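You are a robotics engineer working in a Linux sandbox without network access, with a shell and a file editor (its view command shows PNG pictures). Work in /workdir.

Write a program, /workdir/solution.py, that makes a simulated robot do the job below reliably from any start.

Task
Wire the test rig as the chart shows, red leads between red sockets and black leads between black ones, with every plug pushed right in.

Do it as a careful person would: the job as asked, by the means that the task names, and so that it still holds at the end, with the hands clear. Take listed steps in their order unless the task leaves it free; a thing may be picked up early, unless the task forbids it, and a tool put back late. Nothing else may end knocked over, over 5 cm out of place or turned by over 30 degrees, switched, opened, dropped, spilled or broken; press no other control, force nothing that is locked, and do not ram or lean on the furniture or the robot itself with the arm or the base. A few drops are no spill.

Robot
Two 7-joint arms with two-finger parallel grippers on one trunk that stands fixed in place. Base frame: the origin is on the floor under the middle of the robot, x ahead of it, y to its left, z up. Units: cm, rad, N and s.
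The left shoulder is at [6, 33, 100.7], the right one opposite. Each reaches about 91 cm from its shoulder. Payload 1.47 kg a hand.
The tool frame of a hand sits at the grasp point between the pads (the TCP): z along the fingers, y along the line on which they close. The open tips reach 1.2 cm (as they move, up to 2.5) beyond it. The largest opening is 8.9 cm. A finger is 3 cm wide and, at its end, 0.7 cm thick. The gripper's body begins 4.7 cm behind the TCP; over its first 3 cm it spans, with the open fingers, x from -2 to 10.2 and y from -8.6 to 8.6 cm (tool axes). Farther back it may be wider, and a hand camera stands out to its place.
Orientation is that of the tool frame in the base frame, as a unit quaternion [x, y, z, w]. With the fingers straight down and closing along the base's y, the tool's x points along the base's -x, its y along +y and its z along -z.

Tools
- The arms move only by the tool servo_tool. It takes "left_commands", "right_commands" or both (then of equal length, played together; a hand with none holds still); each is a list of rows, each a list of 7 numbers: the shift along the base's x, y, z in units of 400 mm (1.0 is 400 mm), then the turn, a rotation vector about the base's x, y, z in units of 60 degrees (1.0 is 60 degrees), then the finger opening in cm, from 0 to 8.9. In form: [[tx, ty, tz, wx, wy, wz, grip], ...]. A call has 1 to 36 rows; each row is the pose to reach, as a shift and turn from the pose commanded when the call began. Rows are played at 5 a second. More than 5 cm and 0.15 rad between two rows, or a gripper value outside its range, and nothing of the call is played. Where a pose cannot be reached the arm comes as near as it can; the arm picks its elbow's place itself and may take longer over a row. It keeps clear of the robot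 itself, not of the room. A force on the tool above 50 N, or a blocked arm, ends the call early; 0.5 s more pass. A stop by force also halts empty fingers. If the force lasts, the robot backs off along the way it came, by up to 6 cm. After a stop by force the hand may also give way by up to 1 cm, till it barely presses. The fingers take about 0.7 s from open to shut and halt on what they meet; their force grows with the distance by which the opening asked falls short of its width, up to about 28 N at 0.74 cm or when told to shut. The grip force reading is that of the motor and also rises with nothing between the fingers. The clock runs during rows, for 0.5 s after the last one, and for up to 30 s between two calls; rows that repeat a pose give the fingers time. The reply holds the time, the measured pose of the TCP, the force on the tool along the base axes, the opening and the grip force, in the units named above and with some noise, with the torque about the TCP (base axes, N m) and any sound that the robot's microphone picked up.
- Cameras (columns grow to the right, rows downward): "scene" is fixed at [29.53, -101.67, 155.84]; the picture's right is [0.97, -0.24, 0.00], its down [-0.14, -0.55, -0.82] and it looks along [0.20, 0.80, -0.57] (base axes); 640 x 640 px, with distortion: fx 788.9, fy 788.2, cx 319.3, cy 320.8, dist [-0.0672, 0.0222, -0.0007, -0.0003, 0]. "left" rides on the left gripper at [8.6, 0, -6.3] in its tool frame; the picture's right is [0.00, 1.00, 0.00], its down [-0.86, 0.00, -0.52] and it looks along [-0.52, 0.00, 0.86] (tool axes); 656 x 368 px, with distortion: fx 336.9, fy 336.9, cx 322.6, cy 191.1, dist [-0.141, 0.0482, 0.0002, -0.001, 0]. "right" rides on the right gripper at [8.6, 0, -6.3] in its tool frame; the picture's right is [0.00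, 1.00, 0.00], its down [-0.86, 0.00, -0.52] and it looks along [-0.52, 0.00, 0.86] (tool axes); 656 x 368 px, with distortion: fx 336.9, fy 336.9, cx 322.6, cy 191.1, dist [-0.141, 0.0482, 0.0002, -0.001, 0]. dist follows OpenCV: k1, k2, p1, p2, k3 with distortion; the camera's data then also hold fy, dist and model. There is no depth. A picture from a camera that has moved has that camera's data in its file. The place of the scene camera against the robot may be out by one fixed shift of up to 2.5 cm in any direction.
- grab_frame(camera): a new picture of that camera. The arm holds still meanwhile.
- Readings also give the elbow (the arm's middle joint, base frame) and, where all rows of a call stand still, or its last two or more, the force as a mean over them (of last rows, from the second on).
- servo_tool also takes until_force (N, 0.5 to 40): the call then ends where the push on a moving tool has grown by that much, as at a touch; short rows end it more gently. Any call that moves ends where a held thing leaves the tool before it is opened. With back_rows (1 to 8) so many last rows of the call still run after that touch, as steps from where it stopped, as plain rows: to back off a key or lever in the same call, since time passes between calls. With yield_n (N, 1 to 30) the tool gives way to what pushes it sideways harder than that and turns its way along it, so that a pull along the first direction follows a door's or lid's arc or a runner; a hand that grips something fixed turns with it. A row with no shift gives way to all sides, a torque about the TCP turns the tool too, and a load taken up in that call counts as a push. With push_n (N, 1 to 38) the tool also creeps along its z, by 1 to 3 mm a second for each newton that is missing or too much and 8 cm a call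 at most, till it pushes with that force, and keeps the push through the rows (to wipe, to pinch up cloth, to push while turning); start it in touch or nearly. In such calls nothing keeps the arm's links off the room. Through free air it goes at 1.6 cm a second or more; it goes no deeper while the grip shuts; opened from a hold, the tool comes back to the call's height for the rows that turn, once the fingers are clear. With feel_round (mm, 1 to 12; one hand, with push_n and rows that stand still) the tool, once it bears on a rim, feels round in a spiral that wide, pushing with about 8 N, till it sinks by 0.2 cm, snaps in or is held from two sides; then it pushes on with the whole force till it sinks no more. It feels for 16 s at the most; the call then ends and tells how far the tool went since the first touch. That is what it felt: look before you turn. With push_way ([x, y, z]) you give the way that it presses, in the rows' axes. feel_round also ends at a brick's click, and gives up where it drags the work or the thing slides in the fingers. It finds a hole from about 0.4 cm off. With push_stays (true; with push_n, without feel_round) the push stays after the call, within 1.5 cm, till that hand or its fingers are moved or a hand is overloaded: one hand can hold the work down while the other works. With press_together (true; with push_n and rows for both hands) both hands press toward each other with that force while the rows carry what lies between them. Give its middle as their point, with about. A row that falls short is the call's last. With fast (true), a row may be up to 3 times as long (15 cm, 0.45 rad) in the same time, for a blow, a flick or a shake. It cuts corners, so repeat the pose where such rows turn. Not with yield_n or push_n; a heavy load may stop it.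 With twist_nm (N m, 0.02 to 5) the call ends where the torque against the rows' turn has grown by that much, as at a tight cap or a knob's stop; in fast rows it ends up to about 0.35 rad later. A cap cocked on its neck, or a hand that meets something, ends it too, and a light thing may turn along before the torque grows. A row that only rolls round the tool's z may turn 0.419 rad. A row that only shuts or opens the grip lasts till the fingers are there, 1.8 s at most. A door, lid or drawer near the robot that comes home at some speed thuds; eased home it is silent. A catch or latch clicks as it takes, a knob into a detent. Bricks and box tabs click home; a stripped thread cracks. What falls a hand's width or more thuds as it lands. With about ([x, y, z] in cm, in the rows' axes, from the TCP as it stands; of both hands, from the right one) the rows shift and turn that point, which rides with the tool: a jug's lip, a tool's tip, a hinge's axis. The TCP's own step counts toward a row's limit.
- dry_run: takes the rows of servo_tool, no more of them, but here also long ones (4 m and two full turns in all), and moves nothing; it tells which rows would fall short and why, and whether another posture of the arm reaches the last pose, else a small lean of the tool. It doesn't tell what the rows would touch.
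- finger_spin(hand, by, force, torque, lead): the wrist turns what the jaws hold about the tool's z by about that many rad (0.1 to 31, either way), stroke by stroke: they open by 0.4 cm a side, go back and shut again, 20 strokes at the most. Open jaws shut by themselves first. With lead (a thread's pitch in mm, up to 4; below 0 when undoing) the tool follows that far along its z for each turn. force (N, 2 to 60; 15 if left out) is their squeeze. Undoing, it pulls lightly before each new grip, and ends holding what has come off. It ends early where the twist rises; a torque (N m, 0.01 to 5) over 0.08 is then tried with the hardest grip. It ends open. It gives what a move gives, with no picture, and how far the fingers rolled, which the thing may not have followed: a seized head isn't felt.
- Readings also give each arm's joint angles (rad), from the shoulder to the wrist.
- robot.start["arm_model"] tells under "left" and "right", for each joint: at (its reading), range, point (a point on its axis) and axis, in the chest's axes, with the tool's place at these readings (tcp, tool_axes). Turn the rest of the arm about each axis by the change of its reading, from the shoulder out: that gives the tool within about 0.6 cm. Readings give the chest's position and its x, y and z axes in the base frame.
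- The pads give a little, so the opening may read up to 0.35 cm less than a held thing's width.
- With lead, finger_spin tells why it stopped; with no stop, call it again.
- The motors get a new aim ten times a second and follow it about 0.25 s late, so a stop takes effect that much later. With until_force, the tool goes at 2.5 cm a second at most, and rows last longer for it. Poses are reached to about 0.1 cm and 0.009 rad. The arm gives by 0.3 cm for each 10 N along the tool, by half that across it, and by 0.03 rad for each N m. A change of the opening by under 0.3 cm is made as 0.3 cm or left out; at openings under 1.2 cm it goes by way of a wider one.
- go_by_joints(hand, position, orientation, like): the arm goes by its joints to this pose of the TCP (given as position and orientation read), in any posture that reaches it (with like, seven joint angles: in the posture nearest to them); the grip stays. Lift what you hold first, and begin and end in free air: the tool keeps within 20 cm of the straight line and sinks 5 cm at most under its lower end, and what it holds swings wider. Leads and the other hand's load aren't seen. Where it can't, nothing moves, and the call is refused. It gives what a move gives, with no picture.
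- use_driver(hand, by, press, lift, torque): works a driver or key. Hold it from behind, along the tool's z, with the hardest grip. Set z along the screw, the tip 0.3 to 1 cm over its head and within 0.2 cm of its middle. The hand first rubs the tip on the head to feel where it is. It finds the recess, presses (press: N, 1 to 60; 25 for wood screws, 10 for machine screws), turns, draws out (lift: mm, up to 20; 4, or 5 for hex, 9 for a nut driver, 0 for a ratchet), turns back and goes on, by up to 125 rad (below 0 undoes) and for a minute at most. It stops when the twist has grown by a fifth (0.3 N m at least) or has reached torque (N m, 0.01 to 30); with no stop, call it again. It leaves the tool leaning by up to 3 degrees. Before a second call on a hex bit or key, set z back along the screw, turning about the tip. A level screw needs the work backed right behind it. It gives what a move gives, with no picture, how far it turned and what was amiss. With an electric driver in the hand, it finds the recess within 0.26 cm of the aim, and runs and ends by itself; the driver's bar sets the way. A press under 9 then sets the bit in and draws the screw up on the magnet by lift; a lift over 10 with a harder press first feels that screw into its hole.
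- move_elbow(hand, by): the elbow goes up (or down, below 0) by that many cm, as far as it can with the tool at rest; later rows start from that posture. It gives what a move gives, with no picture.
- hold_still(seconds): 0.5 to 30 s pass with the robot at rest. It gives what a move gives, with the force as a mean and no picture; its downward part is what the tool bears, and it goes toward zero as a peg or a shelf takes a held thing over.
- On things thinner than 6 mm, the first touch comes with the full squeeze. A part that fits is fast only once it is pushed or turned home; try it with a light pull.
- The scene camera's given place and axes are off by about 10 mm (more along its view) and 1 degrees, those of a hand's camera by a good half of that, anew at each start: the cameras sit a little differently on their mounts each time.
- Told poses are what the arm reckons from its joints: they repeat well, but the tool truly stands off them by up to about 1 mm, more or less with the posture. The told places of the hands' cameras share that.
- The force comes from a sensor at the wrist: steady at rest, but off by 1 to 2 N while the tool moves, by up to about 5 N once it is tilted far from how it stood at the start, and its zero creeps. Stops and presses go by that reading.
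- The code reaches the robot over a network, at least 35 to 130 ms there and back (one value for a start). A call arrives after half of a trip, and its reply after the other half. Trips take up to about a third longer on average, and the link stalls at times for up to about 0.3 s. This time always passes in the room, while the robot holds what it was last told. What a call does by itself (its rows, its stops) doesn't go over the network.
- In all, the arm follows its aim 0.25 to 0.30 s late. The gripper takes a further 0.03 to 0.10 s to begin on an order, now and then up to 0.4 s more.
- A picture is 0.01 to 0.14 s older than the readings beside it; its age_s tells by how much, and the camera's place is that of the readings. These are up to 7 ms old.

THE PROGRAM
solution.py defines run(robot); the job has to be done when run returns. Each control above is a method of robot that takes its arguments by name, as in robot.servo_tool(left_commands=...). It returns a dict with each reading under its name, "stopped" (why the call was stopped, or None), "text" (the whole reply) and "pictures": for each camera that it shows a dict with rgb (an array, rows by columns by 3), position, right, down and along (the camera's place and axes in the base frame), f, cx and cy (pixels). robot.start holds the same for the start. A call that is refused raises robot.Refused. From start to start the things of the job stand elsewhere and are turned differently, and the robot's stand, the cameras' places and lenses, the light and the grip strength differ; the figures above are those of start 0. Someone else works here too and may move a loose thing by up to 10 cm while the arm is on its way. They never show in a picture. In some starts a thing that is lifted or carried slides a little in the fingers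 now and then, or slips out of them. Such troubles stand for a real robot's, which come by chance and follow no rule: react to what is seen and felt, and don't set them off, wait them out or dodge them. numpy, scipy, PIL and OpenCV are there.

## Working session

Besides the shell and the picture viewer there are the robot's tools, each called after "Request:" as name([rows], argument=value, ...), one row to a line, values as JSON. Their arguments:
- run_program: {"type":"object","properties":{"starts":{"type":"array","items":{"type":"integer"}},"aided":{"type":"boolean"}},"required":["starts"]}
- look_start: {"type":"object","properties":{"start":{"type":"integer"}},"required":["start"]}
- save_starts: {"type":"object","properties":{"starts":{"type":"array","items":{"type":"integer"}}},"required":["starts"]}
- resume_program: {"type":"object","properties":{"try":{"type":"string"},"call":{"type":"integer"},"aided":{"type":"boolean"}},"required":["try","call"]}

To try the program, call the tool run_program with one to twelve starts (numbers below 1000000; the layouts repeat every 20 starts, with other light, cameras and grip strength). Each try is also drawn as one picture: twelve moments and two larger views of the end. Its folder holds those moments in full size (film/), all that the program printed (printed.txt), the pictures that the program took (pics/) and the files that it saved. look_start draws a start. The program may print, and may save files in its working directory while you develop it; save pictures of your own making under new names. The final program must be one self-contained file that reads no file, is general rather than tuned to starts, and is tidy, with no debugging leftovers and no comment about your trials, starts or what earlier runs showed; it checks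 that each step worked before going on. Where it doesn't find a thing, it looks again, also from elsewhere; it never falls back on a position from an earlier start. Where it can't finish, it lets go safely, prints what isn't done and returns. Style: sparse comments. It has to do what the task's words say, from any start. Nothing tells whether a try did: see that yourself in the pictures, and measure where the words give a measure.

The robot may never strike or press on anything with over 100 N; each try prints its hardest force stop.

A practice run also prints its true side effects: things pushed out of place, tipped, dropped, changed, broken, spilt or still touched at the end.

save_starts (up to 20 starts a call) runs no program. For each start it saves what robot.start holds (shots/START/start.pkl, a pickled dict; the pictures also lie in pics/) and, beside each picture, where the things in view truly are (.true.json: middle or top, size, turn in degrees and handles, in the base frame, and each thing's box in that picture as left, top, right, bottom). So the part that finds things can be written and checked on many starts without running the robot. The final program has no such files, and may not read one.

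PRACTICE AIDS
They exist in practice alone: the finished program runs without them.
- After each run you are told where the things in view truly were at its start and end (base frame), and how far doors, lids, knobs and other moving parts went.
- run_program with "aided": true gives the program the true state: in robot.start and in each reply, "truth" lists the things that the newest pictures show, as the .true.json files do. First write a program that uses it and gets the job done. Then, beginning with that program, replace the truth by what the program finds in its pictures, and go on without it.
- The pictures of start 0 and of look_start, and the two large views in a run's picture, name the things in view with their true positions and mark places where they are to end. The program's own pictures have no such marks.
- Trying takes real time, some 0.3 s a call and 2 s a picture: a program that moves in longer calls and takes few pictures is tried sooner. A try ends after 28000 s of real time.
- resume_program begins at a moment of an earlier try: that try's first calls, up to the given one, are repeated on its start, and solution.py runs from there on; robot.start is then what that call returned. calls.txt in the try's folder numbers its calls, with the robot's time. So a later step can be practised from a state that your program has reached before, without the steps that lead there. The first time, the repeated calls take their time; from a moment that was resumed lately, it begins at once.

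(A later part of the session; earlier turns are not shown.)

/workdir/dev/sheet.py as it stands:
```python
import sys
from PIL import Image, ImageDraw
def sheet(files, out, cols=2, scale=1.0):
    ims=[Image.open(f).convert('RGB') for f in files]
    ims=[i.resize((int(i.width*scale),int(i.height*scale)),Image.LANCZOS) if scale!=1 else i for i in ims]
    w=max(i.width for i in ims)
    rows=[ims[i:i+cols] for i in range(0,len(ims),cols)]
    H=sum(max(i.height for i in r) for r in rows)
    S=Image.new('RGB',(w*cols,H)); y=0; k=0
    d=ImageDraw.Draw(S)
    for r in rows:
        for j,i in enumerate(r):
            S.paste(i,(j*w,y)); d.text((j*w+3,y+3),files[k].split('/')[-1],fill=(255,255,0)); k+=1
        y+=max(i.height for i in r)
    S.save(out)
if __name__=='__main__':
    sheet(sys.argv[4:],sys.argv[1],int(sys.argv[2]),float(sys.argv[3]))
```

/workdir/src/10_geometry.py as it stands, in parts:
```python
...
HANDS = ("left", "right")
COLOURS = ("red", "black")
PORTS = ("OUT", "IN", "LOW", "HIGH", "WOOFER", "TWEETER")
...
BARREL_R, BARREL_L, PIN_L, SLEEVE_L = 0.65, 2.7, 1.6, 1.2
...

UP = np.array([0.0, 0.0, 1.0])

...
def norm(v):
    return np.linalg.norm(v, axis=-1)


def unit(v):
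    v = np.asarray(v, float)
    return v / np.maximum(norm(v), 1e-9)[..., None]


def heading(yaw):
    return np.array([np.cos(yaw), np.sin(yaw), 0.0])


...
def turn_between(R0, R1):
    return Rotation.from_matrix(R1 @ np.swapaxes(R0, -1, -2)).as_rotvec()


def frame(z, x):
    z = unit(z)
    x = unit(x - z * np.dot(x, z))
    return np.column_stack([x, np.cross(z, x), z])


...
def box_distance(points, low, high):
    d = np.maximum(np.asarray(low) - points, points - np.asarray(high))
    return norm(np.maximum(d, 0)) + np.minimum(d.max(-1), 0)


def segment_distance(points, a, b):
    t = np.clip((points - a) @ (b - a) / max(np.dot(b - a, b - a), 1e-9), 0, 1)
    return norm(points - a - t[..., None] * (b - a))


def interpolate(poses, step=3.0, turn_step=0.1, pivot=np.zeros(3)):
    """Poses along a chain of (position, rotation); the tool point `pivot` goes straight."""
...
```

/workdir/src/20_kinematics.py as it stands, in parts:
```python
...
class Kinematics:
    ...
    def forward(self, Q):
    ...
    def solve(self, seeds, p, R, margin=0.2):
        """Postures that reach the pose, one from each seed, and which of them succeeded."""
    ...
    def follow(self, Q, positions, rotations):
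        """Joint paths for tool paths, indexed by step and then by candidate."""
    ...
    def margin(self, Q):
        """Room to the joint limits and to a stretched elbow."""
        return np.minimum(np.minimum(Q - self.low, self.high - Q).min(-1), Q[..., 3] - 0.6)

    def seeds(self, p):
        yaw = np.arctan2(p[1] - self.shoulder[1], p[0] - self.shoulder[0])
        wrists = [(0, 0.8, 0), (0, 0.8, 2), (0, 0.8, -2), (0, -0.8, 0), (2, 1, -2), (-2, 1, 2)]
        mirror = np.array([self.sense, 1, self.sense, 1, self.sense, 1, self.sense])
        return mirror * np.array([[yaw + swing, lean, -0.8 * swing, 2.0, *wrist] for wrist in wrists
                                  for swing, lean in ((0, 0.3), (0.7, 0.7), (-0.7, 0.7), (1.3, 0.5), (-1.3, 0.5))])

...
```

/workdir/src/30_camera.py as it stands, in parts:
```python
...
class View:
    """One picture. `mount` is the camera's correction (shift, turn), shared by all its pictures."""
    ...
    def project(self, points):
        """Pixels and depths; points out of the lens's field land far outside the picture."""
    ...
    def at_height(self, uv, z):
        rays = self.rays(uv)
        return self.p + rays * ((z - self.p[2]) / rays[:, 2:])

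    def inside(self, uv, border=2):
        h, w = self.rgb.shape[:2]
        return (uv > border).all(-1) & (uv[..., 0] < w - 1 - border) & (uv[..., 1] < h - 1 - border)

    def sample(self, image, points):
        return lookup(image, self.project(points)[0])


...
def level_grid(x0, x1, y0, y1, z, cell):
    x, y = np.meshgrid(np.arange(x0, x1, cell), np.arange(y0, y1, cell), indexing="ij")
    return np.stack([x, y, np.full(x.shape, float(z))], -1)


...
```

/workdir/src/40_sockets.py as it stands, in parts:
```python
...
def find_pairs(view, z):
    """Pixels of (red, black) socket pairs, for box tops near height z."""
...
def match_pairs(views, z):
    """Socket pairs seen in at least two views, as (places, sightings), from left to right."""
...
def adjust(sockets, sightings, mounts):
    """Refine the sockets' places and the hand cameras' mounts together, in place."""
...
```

```bash
cd /workdir; cat > src/50_world.py <<'EOF'
# ---------------------------------------------------------------- obstacles

# Each unit: its ports, its top's extent about them (back, front, left, right) and its height.
UNITS = (((0,), (9.5, 4.0, 14.0, 5.0), 6.5),
         ((1, 2, 3), (7.5, 4.0, 13.5, 13.5), 5.5),
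         ((4, 5), (13.0, 4.0, 13.5, 13.5), 8.0))
NOMINAL_BENCH = 74.0


class World:
    def __init__(self, wall):
        self.bench, self.wall = NOMINAL_BENCH, wall
        self.boxes, self.facing, self.plugged = [], {}, []
        self.chart_x = 200.0

    def set_rig(self, sockets):
        self.boxes, floors = [], []
        for ports, (back, front, left, right), height in UNITS:
            keys = [(PORTS[i], colour) for i in ports for colour in COLOURS]
            places = np.array([sockets[key] for key in keys])
            middle, side = places.mean(0), unit((places[0] - places[-1]) * [1, 1, 0])
            axes = np.column_stack([np.cross(side, UP), side, UP])
            self.boxes.append((middle, axes, np.array([-front, -right, -height]), np.array([back, left, 0.0])))
            self.facing.update({key: np.arctan2(axes[1, 0], axes[0, 0]) for key in keys})
            floors.append(middle[2] - height)
        self.bench = float(np.mean(floors))
        self.chart_x = self.boxes[1][0][0] + 12

    def rig_distance(self, points):
        d = np.full(points.shape[:-1], 99.0)
        for middle, axes, low, high in self.boxes:
            d = np.minimum(d, box_distance((points - middle) @ axes, low, high))
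        return d

    def distance(self, points):
        """To everything fixed but the bench top."""
        x, y, z = points[..., 0], points[..., 1], points[..., 2]
        chart = np.maximum(0.9 * (self.chart_x - x) + 0.4 * (z - self.bench), z - self.bench - 32)
        mast = np.hypot(x + 9, y) - 4
        d = np.minimum(np.minimum(self.wall - y, mast), np.minimum(chart, self.rig_distance(points)))
        for place in self.plugged:
            d = np.minimum(d, segment_distance(points, place, place + 4 * UP) - BARREL_R)
        return d

    def hidden(self, eye, points):
        """Whether a unit stands between the eye and each point."""
        out = np.zeros(points.shape[:-1], bool)
        for middle, axes, low, high in self.boxes:
            o, d = (eye - middle) @ axes, (points - eye) @ axes
            d = np.where(np.abs(d) < 1e-6, 1e-6, d)
            t0, t1 = (low - o) / d, (high - 0.25 - o) / d
            enter = np.minimum(t0, t1).max(-1)
            out |= (enter < np.maximum(t0, t1).min(-1)) & (enter > 0) & (enter < 1)
        return out


def find_wall(views, world, sockets):
    """Where the bench's wood gives way to the wall at its left end."""
    out = sockets["OUT", "red"]
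    cell, start = 0.25, out[1] + 8
    grid = level_grid(out[0] - 20, out[0] - 8, start, start + 24, world.bench, cell)
    edges = []
    for view in views:
        if view.inside(view.project(grid)[0]).mean() > 0.9:
            rgb = view.sample(view.rgb, grid).astype(float) + 8
            warmth = np.median(np.log(rgb[..., 0] / rgb[..., 2]), 0)
            steps = [np.median(warmth[i - 10:i]) - np.median(warmth[i:i + 10]) + warmth[i - 1] - warmth[i + 1]
                     for i in range(10, len(warmth) - 10)]
            if max(steps) > 0.15:
                edges.append(start + cell * (10 + int(np.argmax(steps))))
    return float(np.median(edges)) if edges else None


EOF
cat > src/60_arm.py <<'EOF'
# ---------------------------------------------------------------- moving

class Trouble(Exception):
    """A step that did not work; the job takes another look and tries again."""


class Arm:
    def __init__(self, job, hand):
        self.job, self.hand, self.world = job, hand, job.world
        start = job.robot.start
        self.kin = Kinematics(start["arm_model"][hand], np.array(start["chest position"], float))
        self.mount = np.zeros(6)
        self.grip = float(np.clip(self.read("gripper_width"), 0, 8.9))
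        self.aim = self.pose
        self.other = None

    def read(self, name):
        return np.array(self.job.readings[f"{self.hand}_{name}"], float)

    @property
    def q(self):
        return self.read("joint angles")

    @property
    def pose(self):
        return self.read("position"), Rotation.from_quat(self.read("orientation")).as_matrix()

    def look(self):
        picture = self.job.robot.grab_frame(camera=self.hand)["pictures"][self.hand]
        return View(picture, self.mount, self.hand)

    def clearance(self, Q, with_other=True):
        """For each posture, the room left round the arm's links and round the hand."""
        shape = Q.shape[:-1]
        balls = self.kin.balls(Q.reshape(-1, 7))
        room = np.minimum(self.world.distance(balls), balls[..., 2] - self.world.bench)
        post = self.kin.shoulder
        room[:, 8:] = np.minimum(room[:, 8:], segment_distance(balls[:, 8:], post - 27 * UP, post + 3 * UP) - 8)
        if with_other:
            theirs = cKDTree(np.r_[self.other.kin.balls(self.other.q)[0], self.other.kin.shoulder[None]])
            room = np.minimum(room, theirs.query(balls, distance_upper_bound=30)[0] - 7.5)
        room -= BALL_RADII
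        links = len(ARM_RADII)
        return room[:, :links].min(1).reshape(shape), room[:, links:].min(1).reshape(shape)

    def comfort(self, Q):
        """A cost that grows near joint limits and obstacles."""
        links = self.clearance(Q)[0]
        return 6 * np.maximum(0.55 - self.kin.margin(Q), 0) + 0.35 * np.maximum(5 - links, 0)

    def postures(self, p, R):
        """Clear postures that reach the pose."""
        Q, ok = self.kin.solve(np.r_[self.q[None], self.kin.seeds(p)], p, R)
        Q = Q[ok & (self.kin.margin(Q) > 0.15)]
        if not len(Q):
            return Q
        links, hand = self.clearance(Q)
        elbow = self.kin.forward(Q)[2][:, 3]
        Q = Q[(links > 1.2) & (hand > 0.3) & (elbow[:, 2] > self.kin.shoulder[2] + 3)]
        return Q[[i for i in range(len(Q)) if not (np.abs(Q[:i] - Q[i]).max(1) < 0.25).any()]]

    def play(self, poses, grip=None, **options):
        """Go through the poses; the reason is returned if the move was stopped."""
        if grip is not None:
            self.grip = float(grip)
        for first in range(0, len(poses), 36):
            p0, R0 = self.aim
            rows = [[*map(float, np.r_[(p - p0) / 40, turn_between(R0, R) / (np.pi / 3)]), self.grip]
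                    for p, R in poses[first:first + 36]]
            reply = self.job.call("servo_tool", **{f"{self.hand}_commands": rows}, **options)
            self.aim = poses[first:first + 36][-1]
            if reply["stopped"] or norm(self.aim[0] - self.pose[0]) > 0.45:
                self.aim = self.pose
            if reply["stopped"]:
                return reply["stopped"]
        return None

    def move(self, p, R=None, grip=None, step=3.0, **options):
        goal = (np.array(p, float), self.aim[1] if R is None else R)
        return self.play(interpolate([self.aim, goal], step), grip, **options)

    def set_grip(self, grip):
        self.play([self.aim], grip)

    def can_follow(self, poses, hand_room=0.3):
        path, ok = self.kin.follow(self.q[None], [p for p, _ in poses], [R for _, R in poses])
        links, hand = self.clearance(path[:, 0])
        now = self.clearance(self.q[None])
        return bool(ok[0] and self.kin.margin(path).min() > min(0.12, self.kin.margin(self.q) - 0.02)
                    and links.min() > min(1.0, now[0][0] - 0.2) and hand.min() > min(hand_room, now[1][0] - 0.2))

    def joint_route(self, goal, floor):
        """Joint waypoints to a posture that keep the hand over `floor`; None if none is found."""
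        ends = np.array([self.q, goal])
        need_links = min(1.5, self.clearance(ends)[0].min() - 0.3)
        need_hand = min(3.0, self.clearance(ends)[1].min() - 0.3)
        floor = min(floor, self.kin.balls(ends)[:, len(ARM_RADII):, 2].min() - 1)

        def clear(a, b):
            Q = np.linspace(a, b, int(np.abs(b - a).max() / 0.08) + 2)
            links, hand = self.clearance(Q)
            return (links.min() > need_links and hand.min() > need_hand
                    and self.kin.balls(Q)[:, len(ARM_RADII):, 2].min() > floor)

        if clear(*ends):
            return ends
        random = np.random.default_rng(0)
        for spread in np.linspace(0.15, 0.8, 200):
            via = np.clip(ends.mean(0) + spread * random.normal(size=7), self.kin.low + 0.3, self.kin.high - 0.3)
            if clear(ends[0], via) and clear(via, ends[1]):
                return np.array([ends[0], via, ends[1]])
        return None

    def take_posture(self, goal):
        route = self.joint_route(goal, self.world.bench + 22)
        if route is None:
            return False
        for a, b in zip(route[:-1], route[1:]):
            hops = int(np.ceil(np.max(np.abs(b - a) / [1.1, 0.8, 1.1, 0.8, 1.2, 1.0, 3.2])))
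            for q in np.linspace(a, b, hops + 1)[1:]:
                p, R = (x[0] for x in self.kin.forward(q)[:2])
                try:
                    reply = self.job.call("go_by_joints", hand=self.hand, position=p.tolist(),
                                          orientation=Rotation.from_matrix(R).as_quat().tolist(), like=q.tolist())
                except self.job.robot.Refused:
                    return False
                self.aim = self.pose
                if reply["stopped"]:
                    return False
        return True

    def go(self, p, R):
        """Bring the empty hand to a pose in free air; False if it can't get there."""
        line = interpolate([self.aim, (p, R)])
        if norm(turn_between(self.aim[1], R)) < 1.2 and self.can_follow(line, 2.0):
            end = self.kin.follow(self.q[None], *zip(*line))[0][-1]
            if self.comfort(end)[0] < 1.5:
                return self.play(line) is None
        Q = self.postures(p, R)
        if not len(Q):
            return False
        cost = self.comfort(Q) + 0.3 * norm(Q - self.q) + 0.4 * np.abs(Q[:, 4]) + 0.2 * np.abs(Q[:, 2])
        return any(self.take_posture(q) for q in Q[np.argsort(cost)[:3]])

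    def viewpoint(self, eye, target, yaw):
        """The tool pose that puts the camera at `eye`, looking at `target`, its top toward `yaw`."""
        along = unit(np.asarray(target, float) - eye)
        right = unit(np.cross(along, heading(yaw)))
        R = frame(along, right) @ CAMERA_AXES.T
        return eye - R @ CAMERA_PLACE, R

    def look_from(self, eye, target, yaws):
        eye = np.array(eye, float)
        for yaw in yaws:
            if self.go(*self.viewpoint(eye, target, yaw)):
                return self.look()
        return None

    def park(self):
        side = np.sign(self.kin.shoulder[1])
        p = self.kin.shoulder + ([24, -3, 14] if side > 0 else [24, -18, 14])
        if norm(self.pose[0] - p) > 2:
            self.go(p, frame(-UP, heading(-0.3)))


EOF
sed -i 's/^UP = np.array(\[0.0, 0.0, 1.0\])/UP = np.array([0.0, 0.0, 1.0])\nCAMERA_PLACE = np.array([8.6, 0.0, -6.3])\nCAMERA_AXES = np.array([[0.0, -0.8557, -0.5175], [1.0, 0.0, 0.0], [0.0, -0.5175, 0.8557]])/' src/10_geometry.py
cat > src/80_job.py <<'EOF'
# ---------------------------------------------------------------- the job

class Job:
    def __init__(self, robot):
        self.robot, self.readings = robot, dict(robot.start)
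        self.world = World(wall=200.0)
        self.arms = {hand: Arm(self, hand) for hand in HANDS}
        self.left, self.right = self.arms["left"], self.arms["right"]
        self.left.other, self.right.other = self.right, self.left
        # Until the wall has been seen, only the room that the left arm already takes is known to be free.
        self.world.wall = float(max((self.left.kin.balls(self.left.q)[0, :, 1] + BALL_RADII).max(), 47.0))
        self.sockets, self.sightings = {}, []

    def call(self, name, **arguments):
        reply = getattr(self.robot, name)(**arguments)
        self.readings.update(reply)
        return reply

    def survey_rig(self):
        """Find the twelve sockets and calibrate both hand cameras on them; returns the views."""
        top = self.world.bench + 6.7
        views = [View(self.robot.start["pictures"][hand], self.arms[hand].mount, hand) for hand in HANDS]
        first = [view.at_height(pixels, top)[0, 0] for view in views for pixels in find_pairs(view, top)]
        row = float(np.median(first)) if first else 55.0
        for arm in self.arms.values():
            arm.move(arm.pose[0] * [1, 1, 0] + [0, 0, max(arm.pose[0][2], top + 26)], grip=8.9)
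        self.left.park()
        for arm, ys in ((self.right, (-6, -26)), (self.left, (12, 30))):
            arm.other.park()
            for y, dx, dy, aim, z in ((ys[0], -22, 0, -10, 27), (ys[0], -2, 0, -10, 27),
                                      (ys[1], -2, 0, -10, 27), (ys[1], -22, 0, -10, 27),
                                      (ys[0], -20, 0, 0, 17)):
                view = arm.look_from([row + dx, y, top + z], [row + aim, y + dy, top - 6], (0, 0.4, -0.4))
                if view is not None:
                    views.append(view)
        pairs = match_pairs(views, top)
        if len(pairs) != len(PORTS):
            raise Trouble(f"{len(pairs)} of {len(PORTS)} socket pairs were found")
        for port, (places, seen) in zip(PORTS, pairs):
            for k, colour in enumerate(COLOURS):
                self.sockets[port, colour] = places[k]
                self.sightings += [(view, (port, colour), pixels[k]) for view, pixels in seen]
        error = adjust(self.sockets, self.sightings, {hand: arm.mount for hand, arm in self.arms.items()})
        self.world.set_rig(self.sockets)
        wall = find_wall(views, self.world, self.sockets)
        print("SURVEY", error, wall, self.world.bench, self.left.mount, self.right.mount, self.sockets)
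        return views


EOF
cat > dev/devwrap.py <<'EOF'

# ---- development only
import time as _time, pickle as _pickle
np.set_printoptions(precision=2, suppress=True, linewidth=220)
class _Log:
    def __init__(s, robot):
        s.r = robot; s.start = robot.start; s.Refused = robot.Refused; s.n = 0; s.t0 = _time.time()
    def __getattr__(s, name):
        f = getattr(s.r, name)
        def g(**k):
            t = _time.time()
            try: r = f(**k)
            except s.Refused as e:
                print('  # refused', name, e); raise
            s.n += 1
            h = k.get('hand') or k.get('camera') or ('left' if 'left_commands' in k else 'right')
            if name == 'grab_frame':
                print(f'  #{s.n} look {h}')
                np.save(f'look_{s.n:04d}_{h}.npy', np.asarray(r['pictures'][h]['position']))
            else:
                ex = {a: b for a, b in k.items() if not a.endswith('commands') and a not in ('hand', 'position', 'orientation', 'like')}
                print(f"  #{s.n} {name[:5]} {h} n{len(k.get(h + '_commands', []))} {ex or ''} t{r['time']} real{_time.time() - s.t0:.0f} p{r[h + '_position']} F{r[h + '_contact_force']} w{r[h + '_gripper_width']} q{np.array(r[h + '_joint angles'])}",
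                      ('dq %.2f' % np.abs(np.array(k['like']) - r[h + '_joint angles']).max()) if 'like' in k else '', r['stopped'] or '',
                      [l for l in r['text'].split('\n') if ':' not in l or l.split(':')[0].startswith(('sound', 'heard', 'feel'))] or '')
            return r
        return g
EOF
cat > dev/e2.py <<'EOF'
def run(robot):
    job = Job(_Log(robot))
    views = job.survey_rig()
    _pickle.dump(dict(sockets=job.sockets, mounts={h: a.mount for h, a in job.arms.items()}), open('state.pkl', 'wb'))
EOF
sed -i '/np.save(f.look_/d' dev/devwrap.py
cat src/*.py dev/devwrap.py dev/e2.py > solution.py
```

```text
(no output)
```

Request:
run_program(starts=[0,1,7])

```text
start 0: the program ran to its end; ended at 51 s after 36 calls; force stops 0; side effects: none; picture: runs/004_start0/film.png
truly, at the start (base frame, cm): red test lead middle [47.8, 17.0, 74.3]; red banana plug middle [46.3, 27.7, 74.6], turned -156.0 degrees; red banana plug middle [50.0, 29.6, 74.6], turned 24.0 degrees; black test lead middle [63.4, 18.3, 74.3]; black banana plug middle [56.2, 28.8, 74.6], turned -157.0 degrees; black banana plug middle [60.0, 30.4, 74.6], turned 30.0 degrees; red test lead middle [55.7, 2.3, 74.4]; red banana plug middle [61.0, 14.7, 74.6], turned -32.0 degrees; red banana plug middle [65.8, 9.2, 74.9], turned -29.0 degrees; black test lead middle [54.8, -0.9, 74.5]; black banana plug middle [39.8, -3.1, 74.6], turned -81.0 degrees; black banana plug middle [49.9, 12.4, 74.6], turned 38.0 degrees; red test lead middle [46.6, -31.9, 74.3]; red banana plug middle [45.2, -19.3, 74.6], turned 139.0 degrees; red banana plug middle [49.4, -19.6, 74.6], turned 175.0 degrees; black test lead middle [56.2, -31.5, 74.3]
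truly, at the end (base frame, cm): red test lead middle [47.8, 17.0, 74.3]; black test lead middle [63.4, 18.3, 74.3]; black banana plug middle [56.2, 28.8, 74.6], turned -157.0 degrees; black banana plug middle [60.0, 30.4, 74.6], turned 30.0 degrees; red test lead middle [55.7, 2.3, 74.4]; red banana plug middle [61.0, 14.7, 74.6], turned -32.0 degrees; red banana plug middle [65.8, 9.2, 74.9], turned -29.0 degrees; black test lead middle [54.8, -0.9, 74.5]; black banana plug middle [39.8, -3.1, 74.6], turned -81.0 degrees; red test lead middle [46.6, -31.9, 74.3]; red banana plug middle [45.2, -19.3, 74.6], turned 139.0 degrees; red banana plug middle [49.4, -19.6, 74.6], turned 175.0 degrees; black test lead middle [56.2, -31.5, 74.3]; black banana plug middle [53.5, -19.2, 74.6], turned -179.0 degrees; black banana plug middle [57.7, -18.9, 74.6], turned -178.0 degrees; crossover box middle [73.9, 6.7, 76.9], turned -87.0 degrees
q[-0.19 -0.16  0.27  2.25 -1.09  1.35  1.16] dq 0.01  
  #20 go_by right n0  t30.1 real26 p[30.04, -50.99, 114.73] F[0.1, -0.4, -0.1] w8.89 q[-0.64 -0.55 -0.    2.03 -0.    1.67 -0.34] dq 0.00  
  #21 go_by left n0  t31.9 real28 p[47.11, 14.9, 116.52] F[0.1, 0.2, -0.1] w8.89 q[-0.16 -0.58  0.3   2.23  0.76  0.97 -0.73] dq 0.03  
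  #22 go_by left n0  t33.7 real29 p[53.17, 7.48, 111.04] F[-0.4, 0.4, 0.3] w8.89 q[ 0.31 -0.31  0.26  2.35  1.24  0.13 -0.87] dq 0.01  
  #23 go_by left n0  t35.4 real31 p[45.44, 12.01, 97.03] F[-0.8, -0.7, 0.0] w8.89 q[ 0.74 -0.04  0.26  2.47  1.71 -0.71 -0.98] dq 0.06  
  #24 look left
  #25 go_by left n0  t37.4 real33 p[55.31, -3.13, 102.71] F[-0.5, -0.2, 0.1] w8.89 q[ 0.64  0.05  0.07  2.18  0.82  0.06 -0.27] dq 0.04  
  #26 go_by left n0  t39.3 real34 p[59.6, 12.04, 99.12] F[-0.5, 0.1, 0.1] w8.89 q[ 0.48  0.14 -0.07  1.9  -0.15  0.83  0.49] dq 0.01  
  #27 look left
  #28 servo left n6  t41.2 real37 p[59.67, 29.95, 99.02] F[-0.4, -0.1, -0.2] w8.89 q[ 0.28  0.01 -0.21  2.06 -0.03  0.77  0.08]   
  #29 look left
  #30 go_by left n0  t43.1 real39 p[59.42, 21.73, 104.49] F[-0.4, 0.4, 0.1] w8.89 q[ 0.16 -0.16 -0.01  2.26  0.78  0.46 -0.64] dq 0.02  
  #31 go_by left n0  t44.8 real40 p[56.01, 24.68, 105.04] F[0.3, 0.6, 0.0] w8.89 q[ 0.03 -0.33  0.2   2.45  1.61  0.17 -1.38] dq 0.01  
  #32 go_by left n0  t46.5 real42 p[45.44, 30.05, 97.11] F[0.0, 0.2, 0.3] w8.89 q[-0.1  -0.5   0.45  2.66  2.33 -0.13 -1.99] dq 0.11  
  #33 look left
  #34 go_by left n0  t48.6 real44 p[47.6, 30.31, 88.89] F[-0.4, 0.0, -0.2] w8.89 q[ 0.4   0.06  0.19  2.61  1.59 -0.65 -0.95] dq 0.10  
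  #35 go_by left n0  t50.5 real45 p[51.32, 11.98, 87.62] F[-0.2, 0.0, 0.2] w8.89 q[ 1.09  0.61 -0.26  2.56  0.84 -1.15  0.11] dq 0.02  
  #36 look left
SURVEY 0.023189706364277175 49.196135176118474 74.13455718655358 [-0.22 -0.33 -0.22 -0.    0.    0.  ] [ 0.05 -0.06 -0.15 -0.01  0.    0.  ] {('OUT', 'red'): array([68.45, 31.2 , 80.46]), ('OUT', 'black'): array([68.75, 27.81, 80.45]), ('IN', 'red'): array([70.44, 17.24, 80.04]), ('IN', 'black'): array([70.62, 13.85, 80.04]), ('LOW', 'red'): array([70.93,  8.27, 80.04]), ('LOW', 'black'): array([71.11,  4.87, 80.04]), ('HIGH', 'red'): array([71.4 , -0.71, 80.05]), ('HIGH', 'black'): array([71.59, -4.1 , 80.05]), ('WOOFER', 'red'): array([ 65.55, -15.59,  81.92]), ('WOOFER', 'black'): array([ 65.67, -18.97,  81.92]), ('TWEETER', 'red'): array([ 66.06, -29.06,  81.88]), ('TWEETER', 'black'): array([ 66.19, -32.45,  81.88])}

start 1: the program ran to its end; ended at 57 s after 40 calls; force stops 0; side effects: none; picture: runs/004_start1/film.png
truly, at the start (base frame, cm): red test lead middle [38.6, 41.1, 74.3]; red banana plug middle [34.1, 52.9, 74.6], turned -174.0 degrees; red banana plug middle [38.3, 53.7, 74.6], turned -170.0 degrees; black test lead middle [42.6, 27.1, 74.3]; black banana plug middle [43.0, 39.8, 74.7], turned -85.0 degrees; black banana plug middle [47.4, 38.8, 74.6], turned 167.0 degrees; red test lead middle [45.7, -0.6, 74.3]; red banana plug middle [45.4, 10.9, 74.6], turned 174.0 degrees; red banana plug middle [49.6, 10.5, 74.6], turned 173.0 degrees; black test lead middle [30.2, 4.4, 73.8]; black banana plug middle [35.2, 16.1, 74.6], turned -34.0 degrees; black banana plug middle [38.6, 13.7, 74.6], turned -34.0 degrees; red test lead middle [36.6, -24.4, 74.3]; red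 banana plug middle [34.6, -11.9, 74.6], turned 142.0 degrees; red banana plug middle [38.8, -12.0, 74.6], turned 178.0 degrees; black test lead middle [46.5, -20.9, 74.3]
truly, at the end (base frame, cm): red test lead middle [38.6, 41.1, 74.3]; red banana plug middle [34.1, 52.9, 74.6], turned -174.0 degrees; red banana plug middle [38.3, 53.7, 74.6], turned -170.0 degrees; black test lead middle [42.6, 27.1, 74.3]; black banana plug middle [43.0, 39.8, 74.7], turned -85.0 degrees; black banana plug middle [47.4, 38.8, 74.6], turned 167.0 degrees; red test lead middle [45.7, -0.6, 74.3]; red banana plug middle [45.4, 10.9, 74.6], turned 174.0 degrees; red banana plug middle [49.6, 10.5, 74.6], turned 173.0 degrees; black test lead middle [30.2, 4.4, 73.8]; red test lead middle [36.6, -24.4, 74.3]; red banana plug middle [34.6, -11.9, 74.6], turned 142.0 degrees; red banana plug middle [38.8, -12.0, 74.6], turned 178.0 degrees; black test lead middle [46.5, -20.9, 74.3]; black banana plug middle [42.8, -8.8, 74.6], turned 8.0 degrees; black banana plug middle [47.0, -8.2, 74.6], turned -173.0 degrees
.5, 1.8] w8.88 q[ 0.77 -0.07 -0.49  2.21  0.6  -0.03 -0.09] dq 0.08  
  #24 go_by right n0  t36.1 real30 p[56.14, -37.85, 112.49] F[0.0, 0.0, 1.2] w8.88 q[ 0.04 -0.3  -0.21  2.12  0.34  0.82 -0.25] dq 0.01  
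  #25 go_by right n0  t37.9 real32 p[30.02, -50.97, 114.67] F[-0.2, 0.1, 0.1] w8.88 q[-0.63 -0.56 -0.01  2.03 -0.    1.66 -0.34] dq 0.00  
  #26 go_by left n0  t39.7 real33 p[39.64, 3.74, 114.02] F[0.4, 0.7, 0.2] w8.88 q[ 0.19 -0.58  0.3   2.29  0.69  0.91 -0.47] dq 0.03  
  #27 go_by left n0  t41.5 real35 p[42.01, -2.5, 109.25] F[0.0, 0.5, -0.2] w8.88 q[ 0.32 -0.43  0.58  2.46  1.38  0.07 -0.73] dq 0.02  
  #28 go_by left n0  t43.2 real36 p[34.06, 11.96, 97.03] F[0.4, -0.3, 0.4] w8.88 q[ 0.45 -0.27  0.85  2.62  2.06 -0.76 -0.99] dq 0.04  
  #29 look left
  #30 go_by left n0  t45.3 real38 p[44.37, -3.43, 103.11] F[-0.3, 0.6, -0.5] w8.88 q[ 0.08 -0.27  0.81  2.44  1.06  0.02 -0.27] dq 0.01  
  #31 go_by left n0  t47.4 real39 p[48.27, 12.07, 99.1] F[0.2, 0.5, 0.3] w8.88 q[-0.25 -0.26  0.72  2.27  0.04  0.8   0.45] dq 0.01  
  #32 look left
  #33 servo left n6  t49.3 real41 p[48.23, 29.92, 99.1] F[0.4, 0.1, -0.1] w8.88 q[-0.27 -0.41  0.33  2.45  0.16  0.78 -0.04]   
  #34 look left
  #35 go_by left n0  t51.5 real43 p[49.93, 18.27, 105.54] F[0.1, 0.5, 0.2] w8.88 q[ 0.05 -0.52  0.43  2.64  1.21  0.05 -0.59] dq 0.03  
  #36 go_by left n0  t53.5 real45 p[34.36, 28.31, 97.14] F[0.8, 0.1, -0.5] w8.88 q[ 0.37 -0.62  0.55  2.83  2.29 -0.66 -1.16] dq 0.05  
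  #37 look left
  #38 go_by left n0  t55.3 real47 p[38.21, 23.93, 91.04] F[0.7, 0.0, 0.0] w8.88 q[ 0.9  -0.03  0.17  2.81  1.73 -0.91 -0.45] dq 0.06  
  #39 go_by left n0  t56.9 real48 p[39.9, 11.97, 87.59] F[0.6, 0.4, -0.5] w8.88 q[ 1.52  0.56 -0.29  2.79  1.17 -1.18  0.25] dq 0.03  
  #40 look left
SURVEY 0.04617773774405759 59.27464631961733 74.05020990892261 [-0.39 -0.33  0.77 -0.   -0.01  0.  ] [ 0.13  0.    1.06  0.   -0.   -0.  ] {('OUT', 'red'): array([58.58, 40.77, 80.47]), ('OUT', 'black'): array([59.52, 37.51, 80.47]), ('IN', 'red'): array([56.2 , 27.15, 79.89]), ('IN', 'black'): array([56.31, 23.75, 79.89]), ('LOW', 'red'): array([56.47, 18.15, 79.89]), ('LOW', 'black'): array([56.57, 14.75, 79.89]), ('HIGH', 'red'): array([56.75,  9.15, 79.87]), ('HIGH', 'black'): array([56.85,  5.76, 79.86]), ('WOOFER', 'red'): array([57.54, -5.57, 81.84]), ('WOOFER', 'black'): array([57.25, -8.95, 81.84]), ('TWEETER', 'red'): array([ 56.39, -19.  ,  81.76]), ('TWEETER', 'black'): array([ 56.09, -22.39,  81.76])}

start 7: the program ran to its end; ended at 46 s after 29 calls; force stops 0; side effects: none; picture: runs/004_start7/film.png
truly, at the start (base frame, cm): red test lead middle [31.5, 26.2, 74.3]; red banana plug middle [25.5, 37.3, 74.6], turned 152.0 degrees; red banana plug middle [29.4, 38.7, 74.6], turned -162.0 degrees; black test lead middle [37.9, 25.2, 74.3]; black banana plug middle [34.0, 37.0, 74.6], turned 52.0 degrees; black banana plug middle [38.0, 38.0, 74.6], turned -168.0 degrees; red test lead middle [35.6, -0.3, 74.3]; red banana plug middle [34.2, 12.2, 74.6], turned 122.0 degrees; red banana plug middle [38.4, 12.0, 74.6], turned 175.0 degrees; black test lead middle [22.6, -9.8, 74.3]; black banana plug middle [24.8, 2.7,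 74.6], turned -20.0 degrees; black banana plug middle [28.7, 1.3, 74.6], turned -19.0 degrees; red test lead middle [29.8, -31.7, 74.3]; red banana plug middle [25.9, -19.9, 74.6], turned 79.0 degrees; red banana plug middle [30.0, -18.9, 74.6], turned 151.0 degrees; black test lead middle [36.4, -32.6, 74.3]
truly, at the end (base frame, cm): red test lead middle [31.5, 26.2, 74.3]; black test lead middle [37.9, 25.2, 74.3]; black banana plug middle [34.0, 37.0, 74.6], turned 52.0 degrees; black banana plug middle [38.0, 38.0, 74.6], turned -168.0 degrees; red test lead middle [35.6, -0.3, 74.3]; red banana plug middle [34.2, 12.2, 74.6], turned 122.0 degrees; red banana plug middle [38.4, 12.0, 74.6], turned 175.0 degrees; black test lead middle [22.6, -9.8, 74.3]; black banana plug middle [24.8, 2.7, 74.6], turned -20.0 degrees; black banana plug middle [28.7, 1.3, 74.6], turned -19.0 degrees; red test lead middle [29.8, -31.7, 74.3]; red banana plug middle [25.9, -19.9, 74.6], turned 79.0 degrees; red banana plug middle [30.0, -18.9, 74.6], turned 151.0 degrees; black test lead middle [36.4, -32.6, 74.3]; black banana plug middle [33.3, -20.4, 74.6], turned 179.0 degrees; black banana plug middle [37.5, -20.0, 74.6], turned -177.0 degrees
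.2] w8.87 q[ 1.6  -0.06 -0.04  2.8  -1.45  1.29  2.72] dq 0.05  
  #13 look right
  #14 go_by right n0  t24.5 real20 p[40.0, -32.48, 99.55] F[0.3, 0.6, -0.3] w8.87 q[ 0.64 -0.32 -0.11  2.42 -0.79  1.47  1.27] dq 0.04  
  #15 go_by right n0  t27.0 real21 p[29.97, -51.04, 114.76] F[0.2, -0.1, -0.4] w8.87 q[-0.24 -0.58 -0.26  2.02 -0.14  1.68 -0.17] dq 0.00  
  #16 go_by left n0  t29.0 real23 p[40.91, 1.79, 115.3] F[0.0, 0.2, 0.3] w8.87 q[-0.04 -0.63  0.51  2.29  0.93  0.86 -0.64] dq 0.01  
  #17 go_by left n0  t30.9 real24 p[35.97, -5.5, 108.95] F[0.1, 0.0, 0.2] w8.87 q[ 0.41 -0.46  0.71  2.47  1.63 -0.09 -0.73] dq 0.02  
  #18 go_by left n0  t32.8 real26 p[21.62, 12.07, 97.03] F[-0.3, 0.1, -0.1] w8.87 q[ 0.9  -0.29  0.88  2.64  2.35 -1.03 -0.86] dq 0.02  
  #19 look left
  #20 go_by left n0  t35.2 real28 p[32.84, -5.76, 105.12] F[0.3, 0.6, 0.6] w8.87 q[ 0.42 -0.52  0.77  2.61  1.28 -0.04 -0.18] dq 0.08  
  #21 go_by left n0  t37.4 real29 p[35.79, 12.01, 99.1] F[0.3, 0.0, 0.0] w8.87 q[-0.09 -0.75  0.69  2.56  0.38  0.95  0.34] dq 0.01  
  #22 look left
  #23 servo left n6  t39.3 real31 p[35.8, 30.01, 99.03] F[0.1, -0.1, 0.2] w8.87 q[-0.15 -0.92  0.24  2.76  0.22  0.99 -0.07]   
  #24 look left
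  #25 go_by left n0  t41.6 real34 p[44.61, 14.36, 106.16] F[0.1, 0.0, 0.2] w8.87 q[ 0.12 -0.72  0.44  2.77  0.69  0.17 -0.31] dq 0.03  
  #26 go_by left n0  t43.3 real35 p[41.93, 10.67, 111.22] F[-0.2, 0.1, 0.2] w8.87 q[ 0.38 -0.52  0.65  2.76  1.23 -0.62 -0.62] dq 0.02  
  #27 go_by left n0  t44.9 real36 p[35.26, 8.26, 93.97] F[-0.4, -0.2, 0.4] w8.87 q[ 0.89  0.02  0.51  2.79  1.45 -0.99 -0.19] dq 0.09  
  #28 go_by left n0  t46.4 real38 p[27.42, 11.97, 87.6] F[0.0, -0.4, 0.2] w8.87 q[ 1.54  0.55  0.21  2.82  1.67 -1.35  0.24] dq 0.02  
  #29 look left
SURVEY 0.04686953049594949 48.91735324449502 74.0788259303847 [-0.08  0.43 -0.65  0.01  0.01  0.  ] [ 0.23  0.43 -0.04  0.   -0.    0.01] {('OUT', 'red'): array([48.  , 29.67, 80.5 ]), ('OUT', 'black'): array([48.45, 26.3 , 80.5 ]), ('IN', 'red'): array([44.18, 16.8 , 79.88]), ('IN', 'black'): array([44.21, 13.41, 79.88]), ('LOW', 'red'): array([44.27,  7.8 , 79.86]), ('LOW', 'black'): array([44.3 ,  4.4 , 79.86]), ('HIGH', 'red'): array([44.36, -1.2 , 79.82]), ('HIGH', 'black'): array([44.38, -4.61, 79.82]), ('WOOFER', 'red'): array([ 47.53, -14.61,  81.85]), ('WOOFER', 'black'): array([ 46.92, -17.96,  81.85]), ('TWEETER', 'red'): array([ 45.1 , -27.91,  81.91]), ('TWEETER', 'black'): array([ 44.51, -31.25,  81.92])}
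```

```bash
cd /workdir; P=runs/004_start0/pics; python3 dev/sheet.py v/a.png 2 1 $(ls $P/*_right.png | tail -5 | head -4) $(ls $P/*_left.png | tail -5 | head -4); ls runs/004_start0
```

```text
calls.txt
film
film.png
pics
printed.txt
solution.py
state.pkl
```

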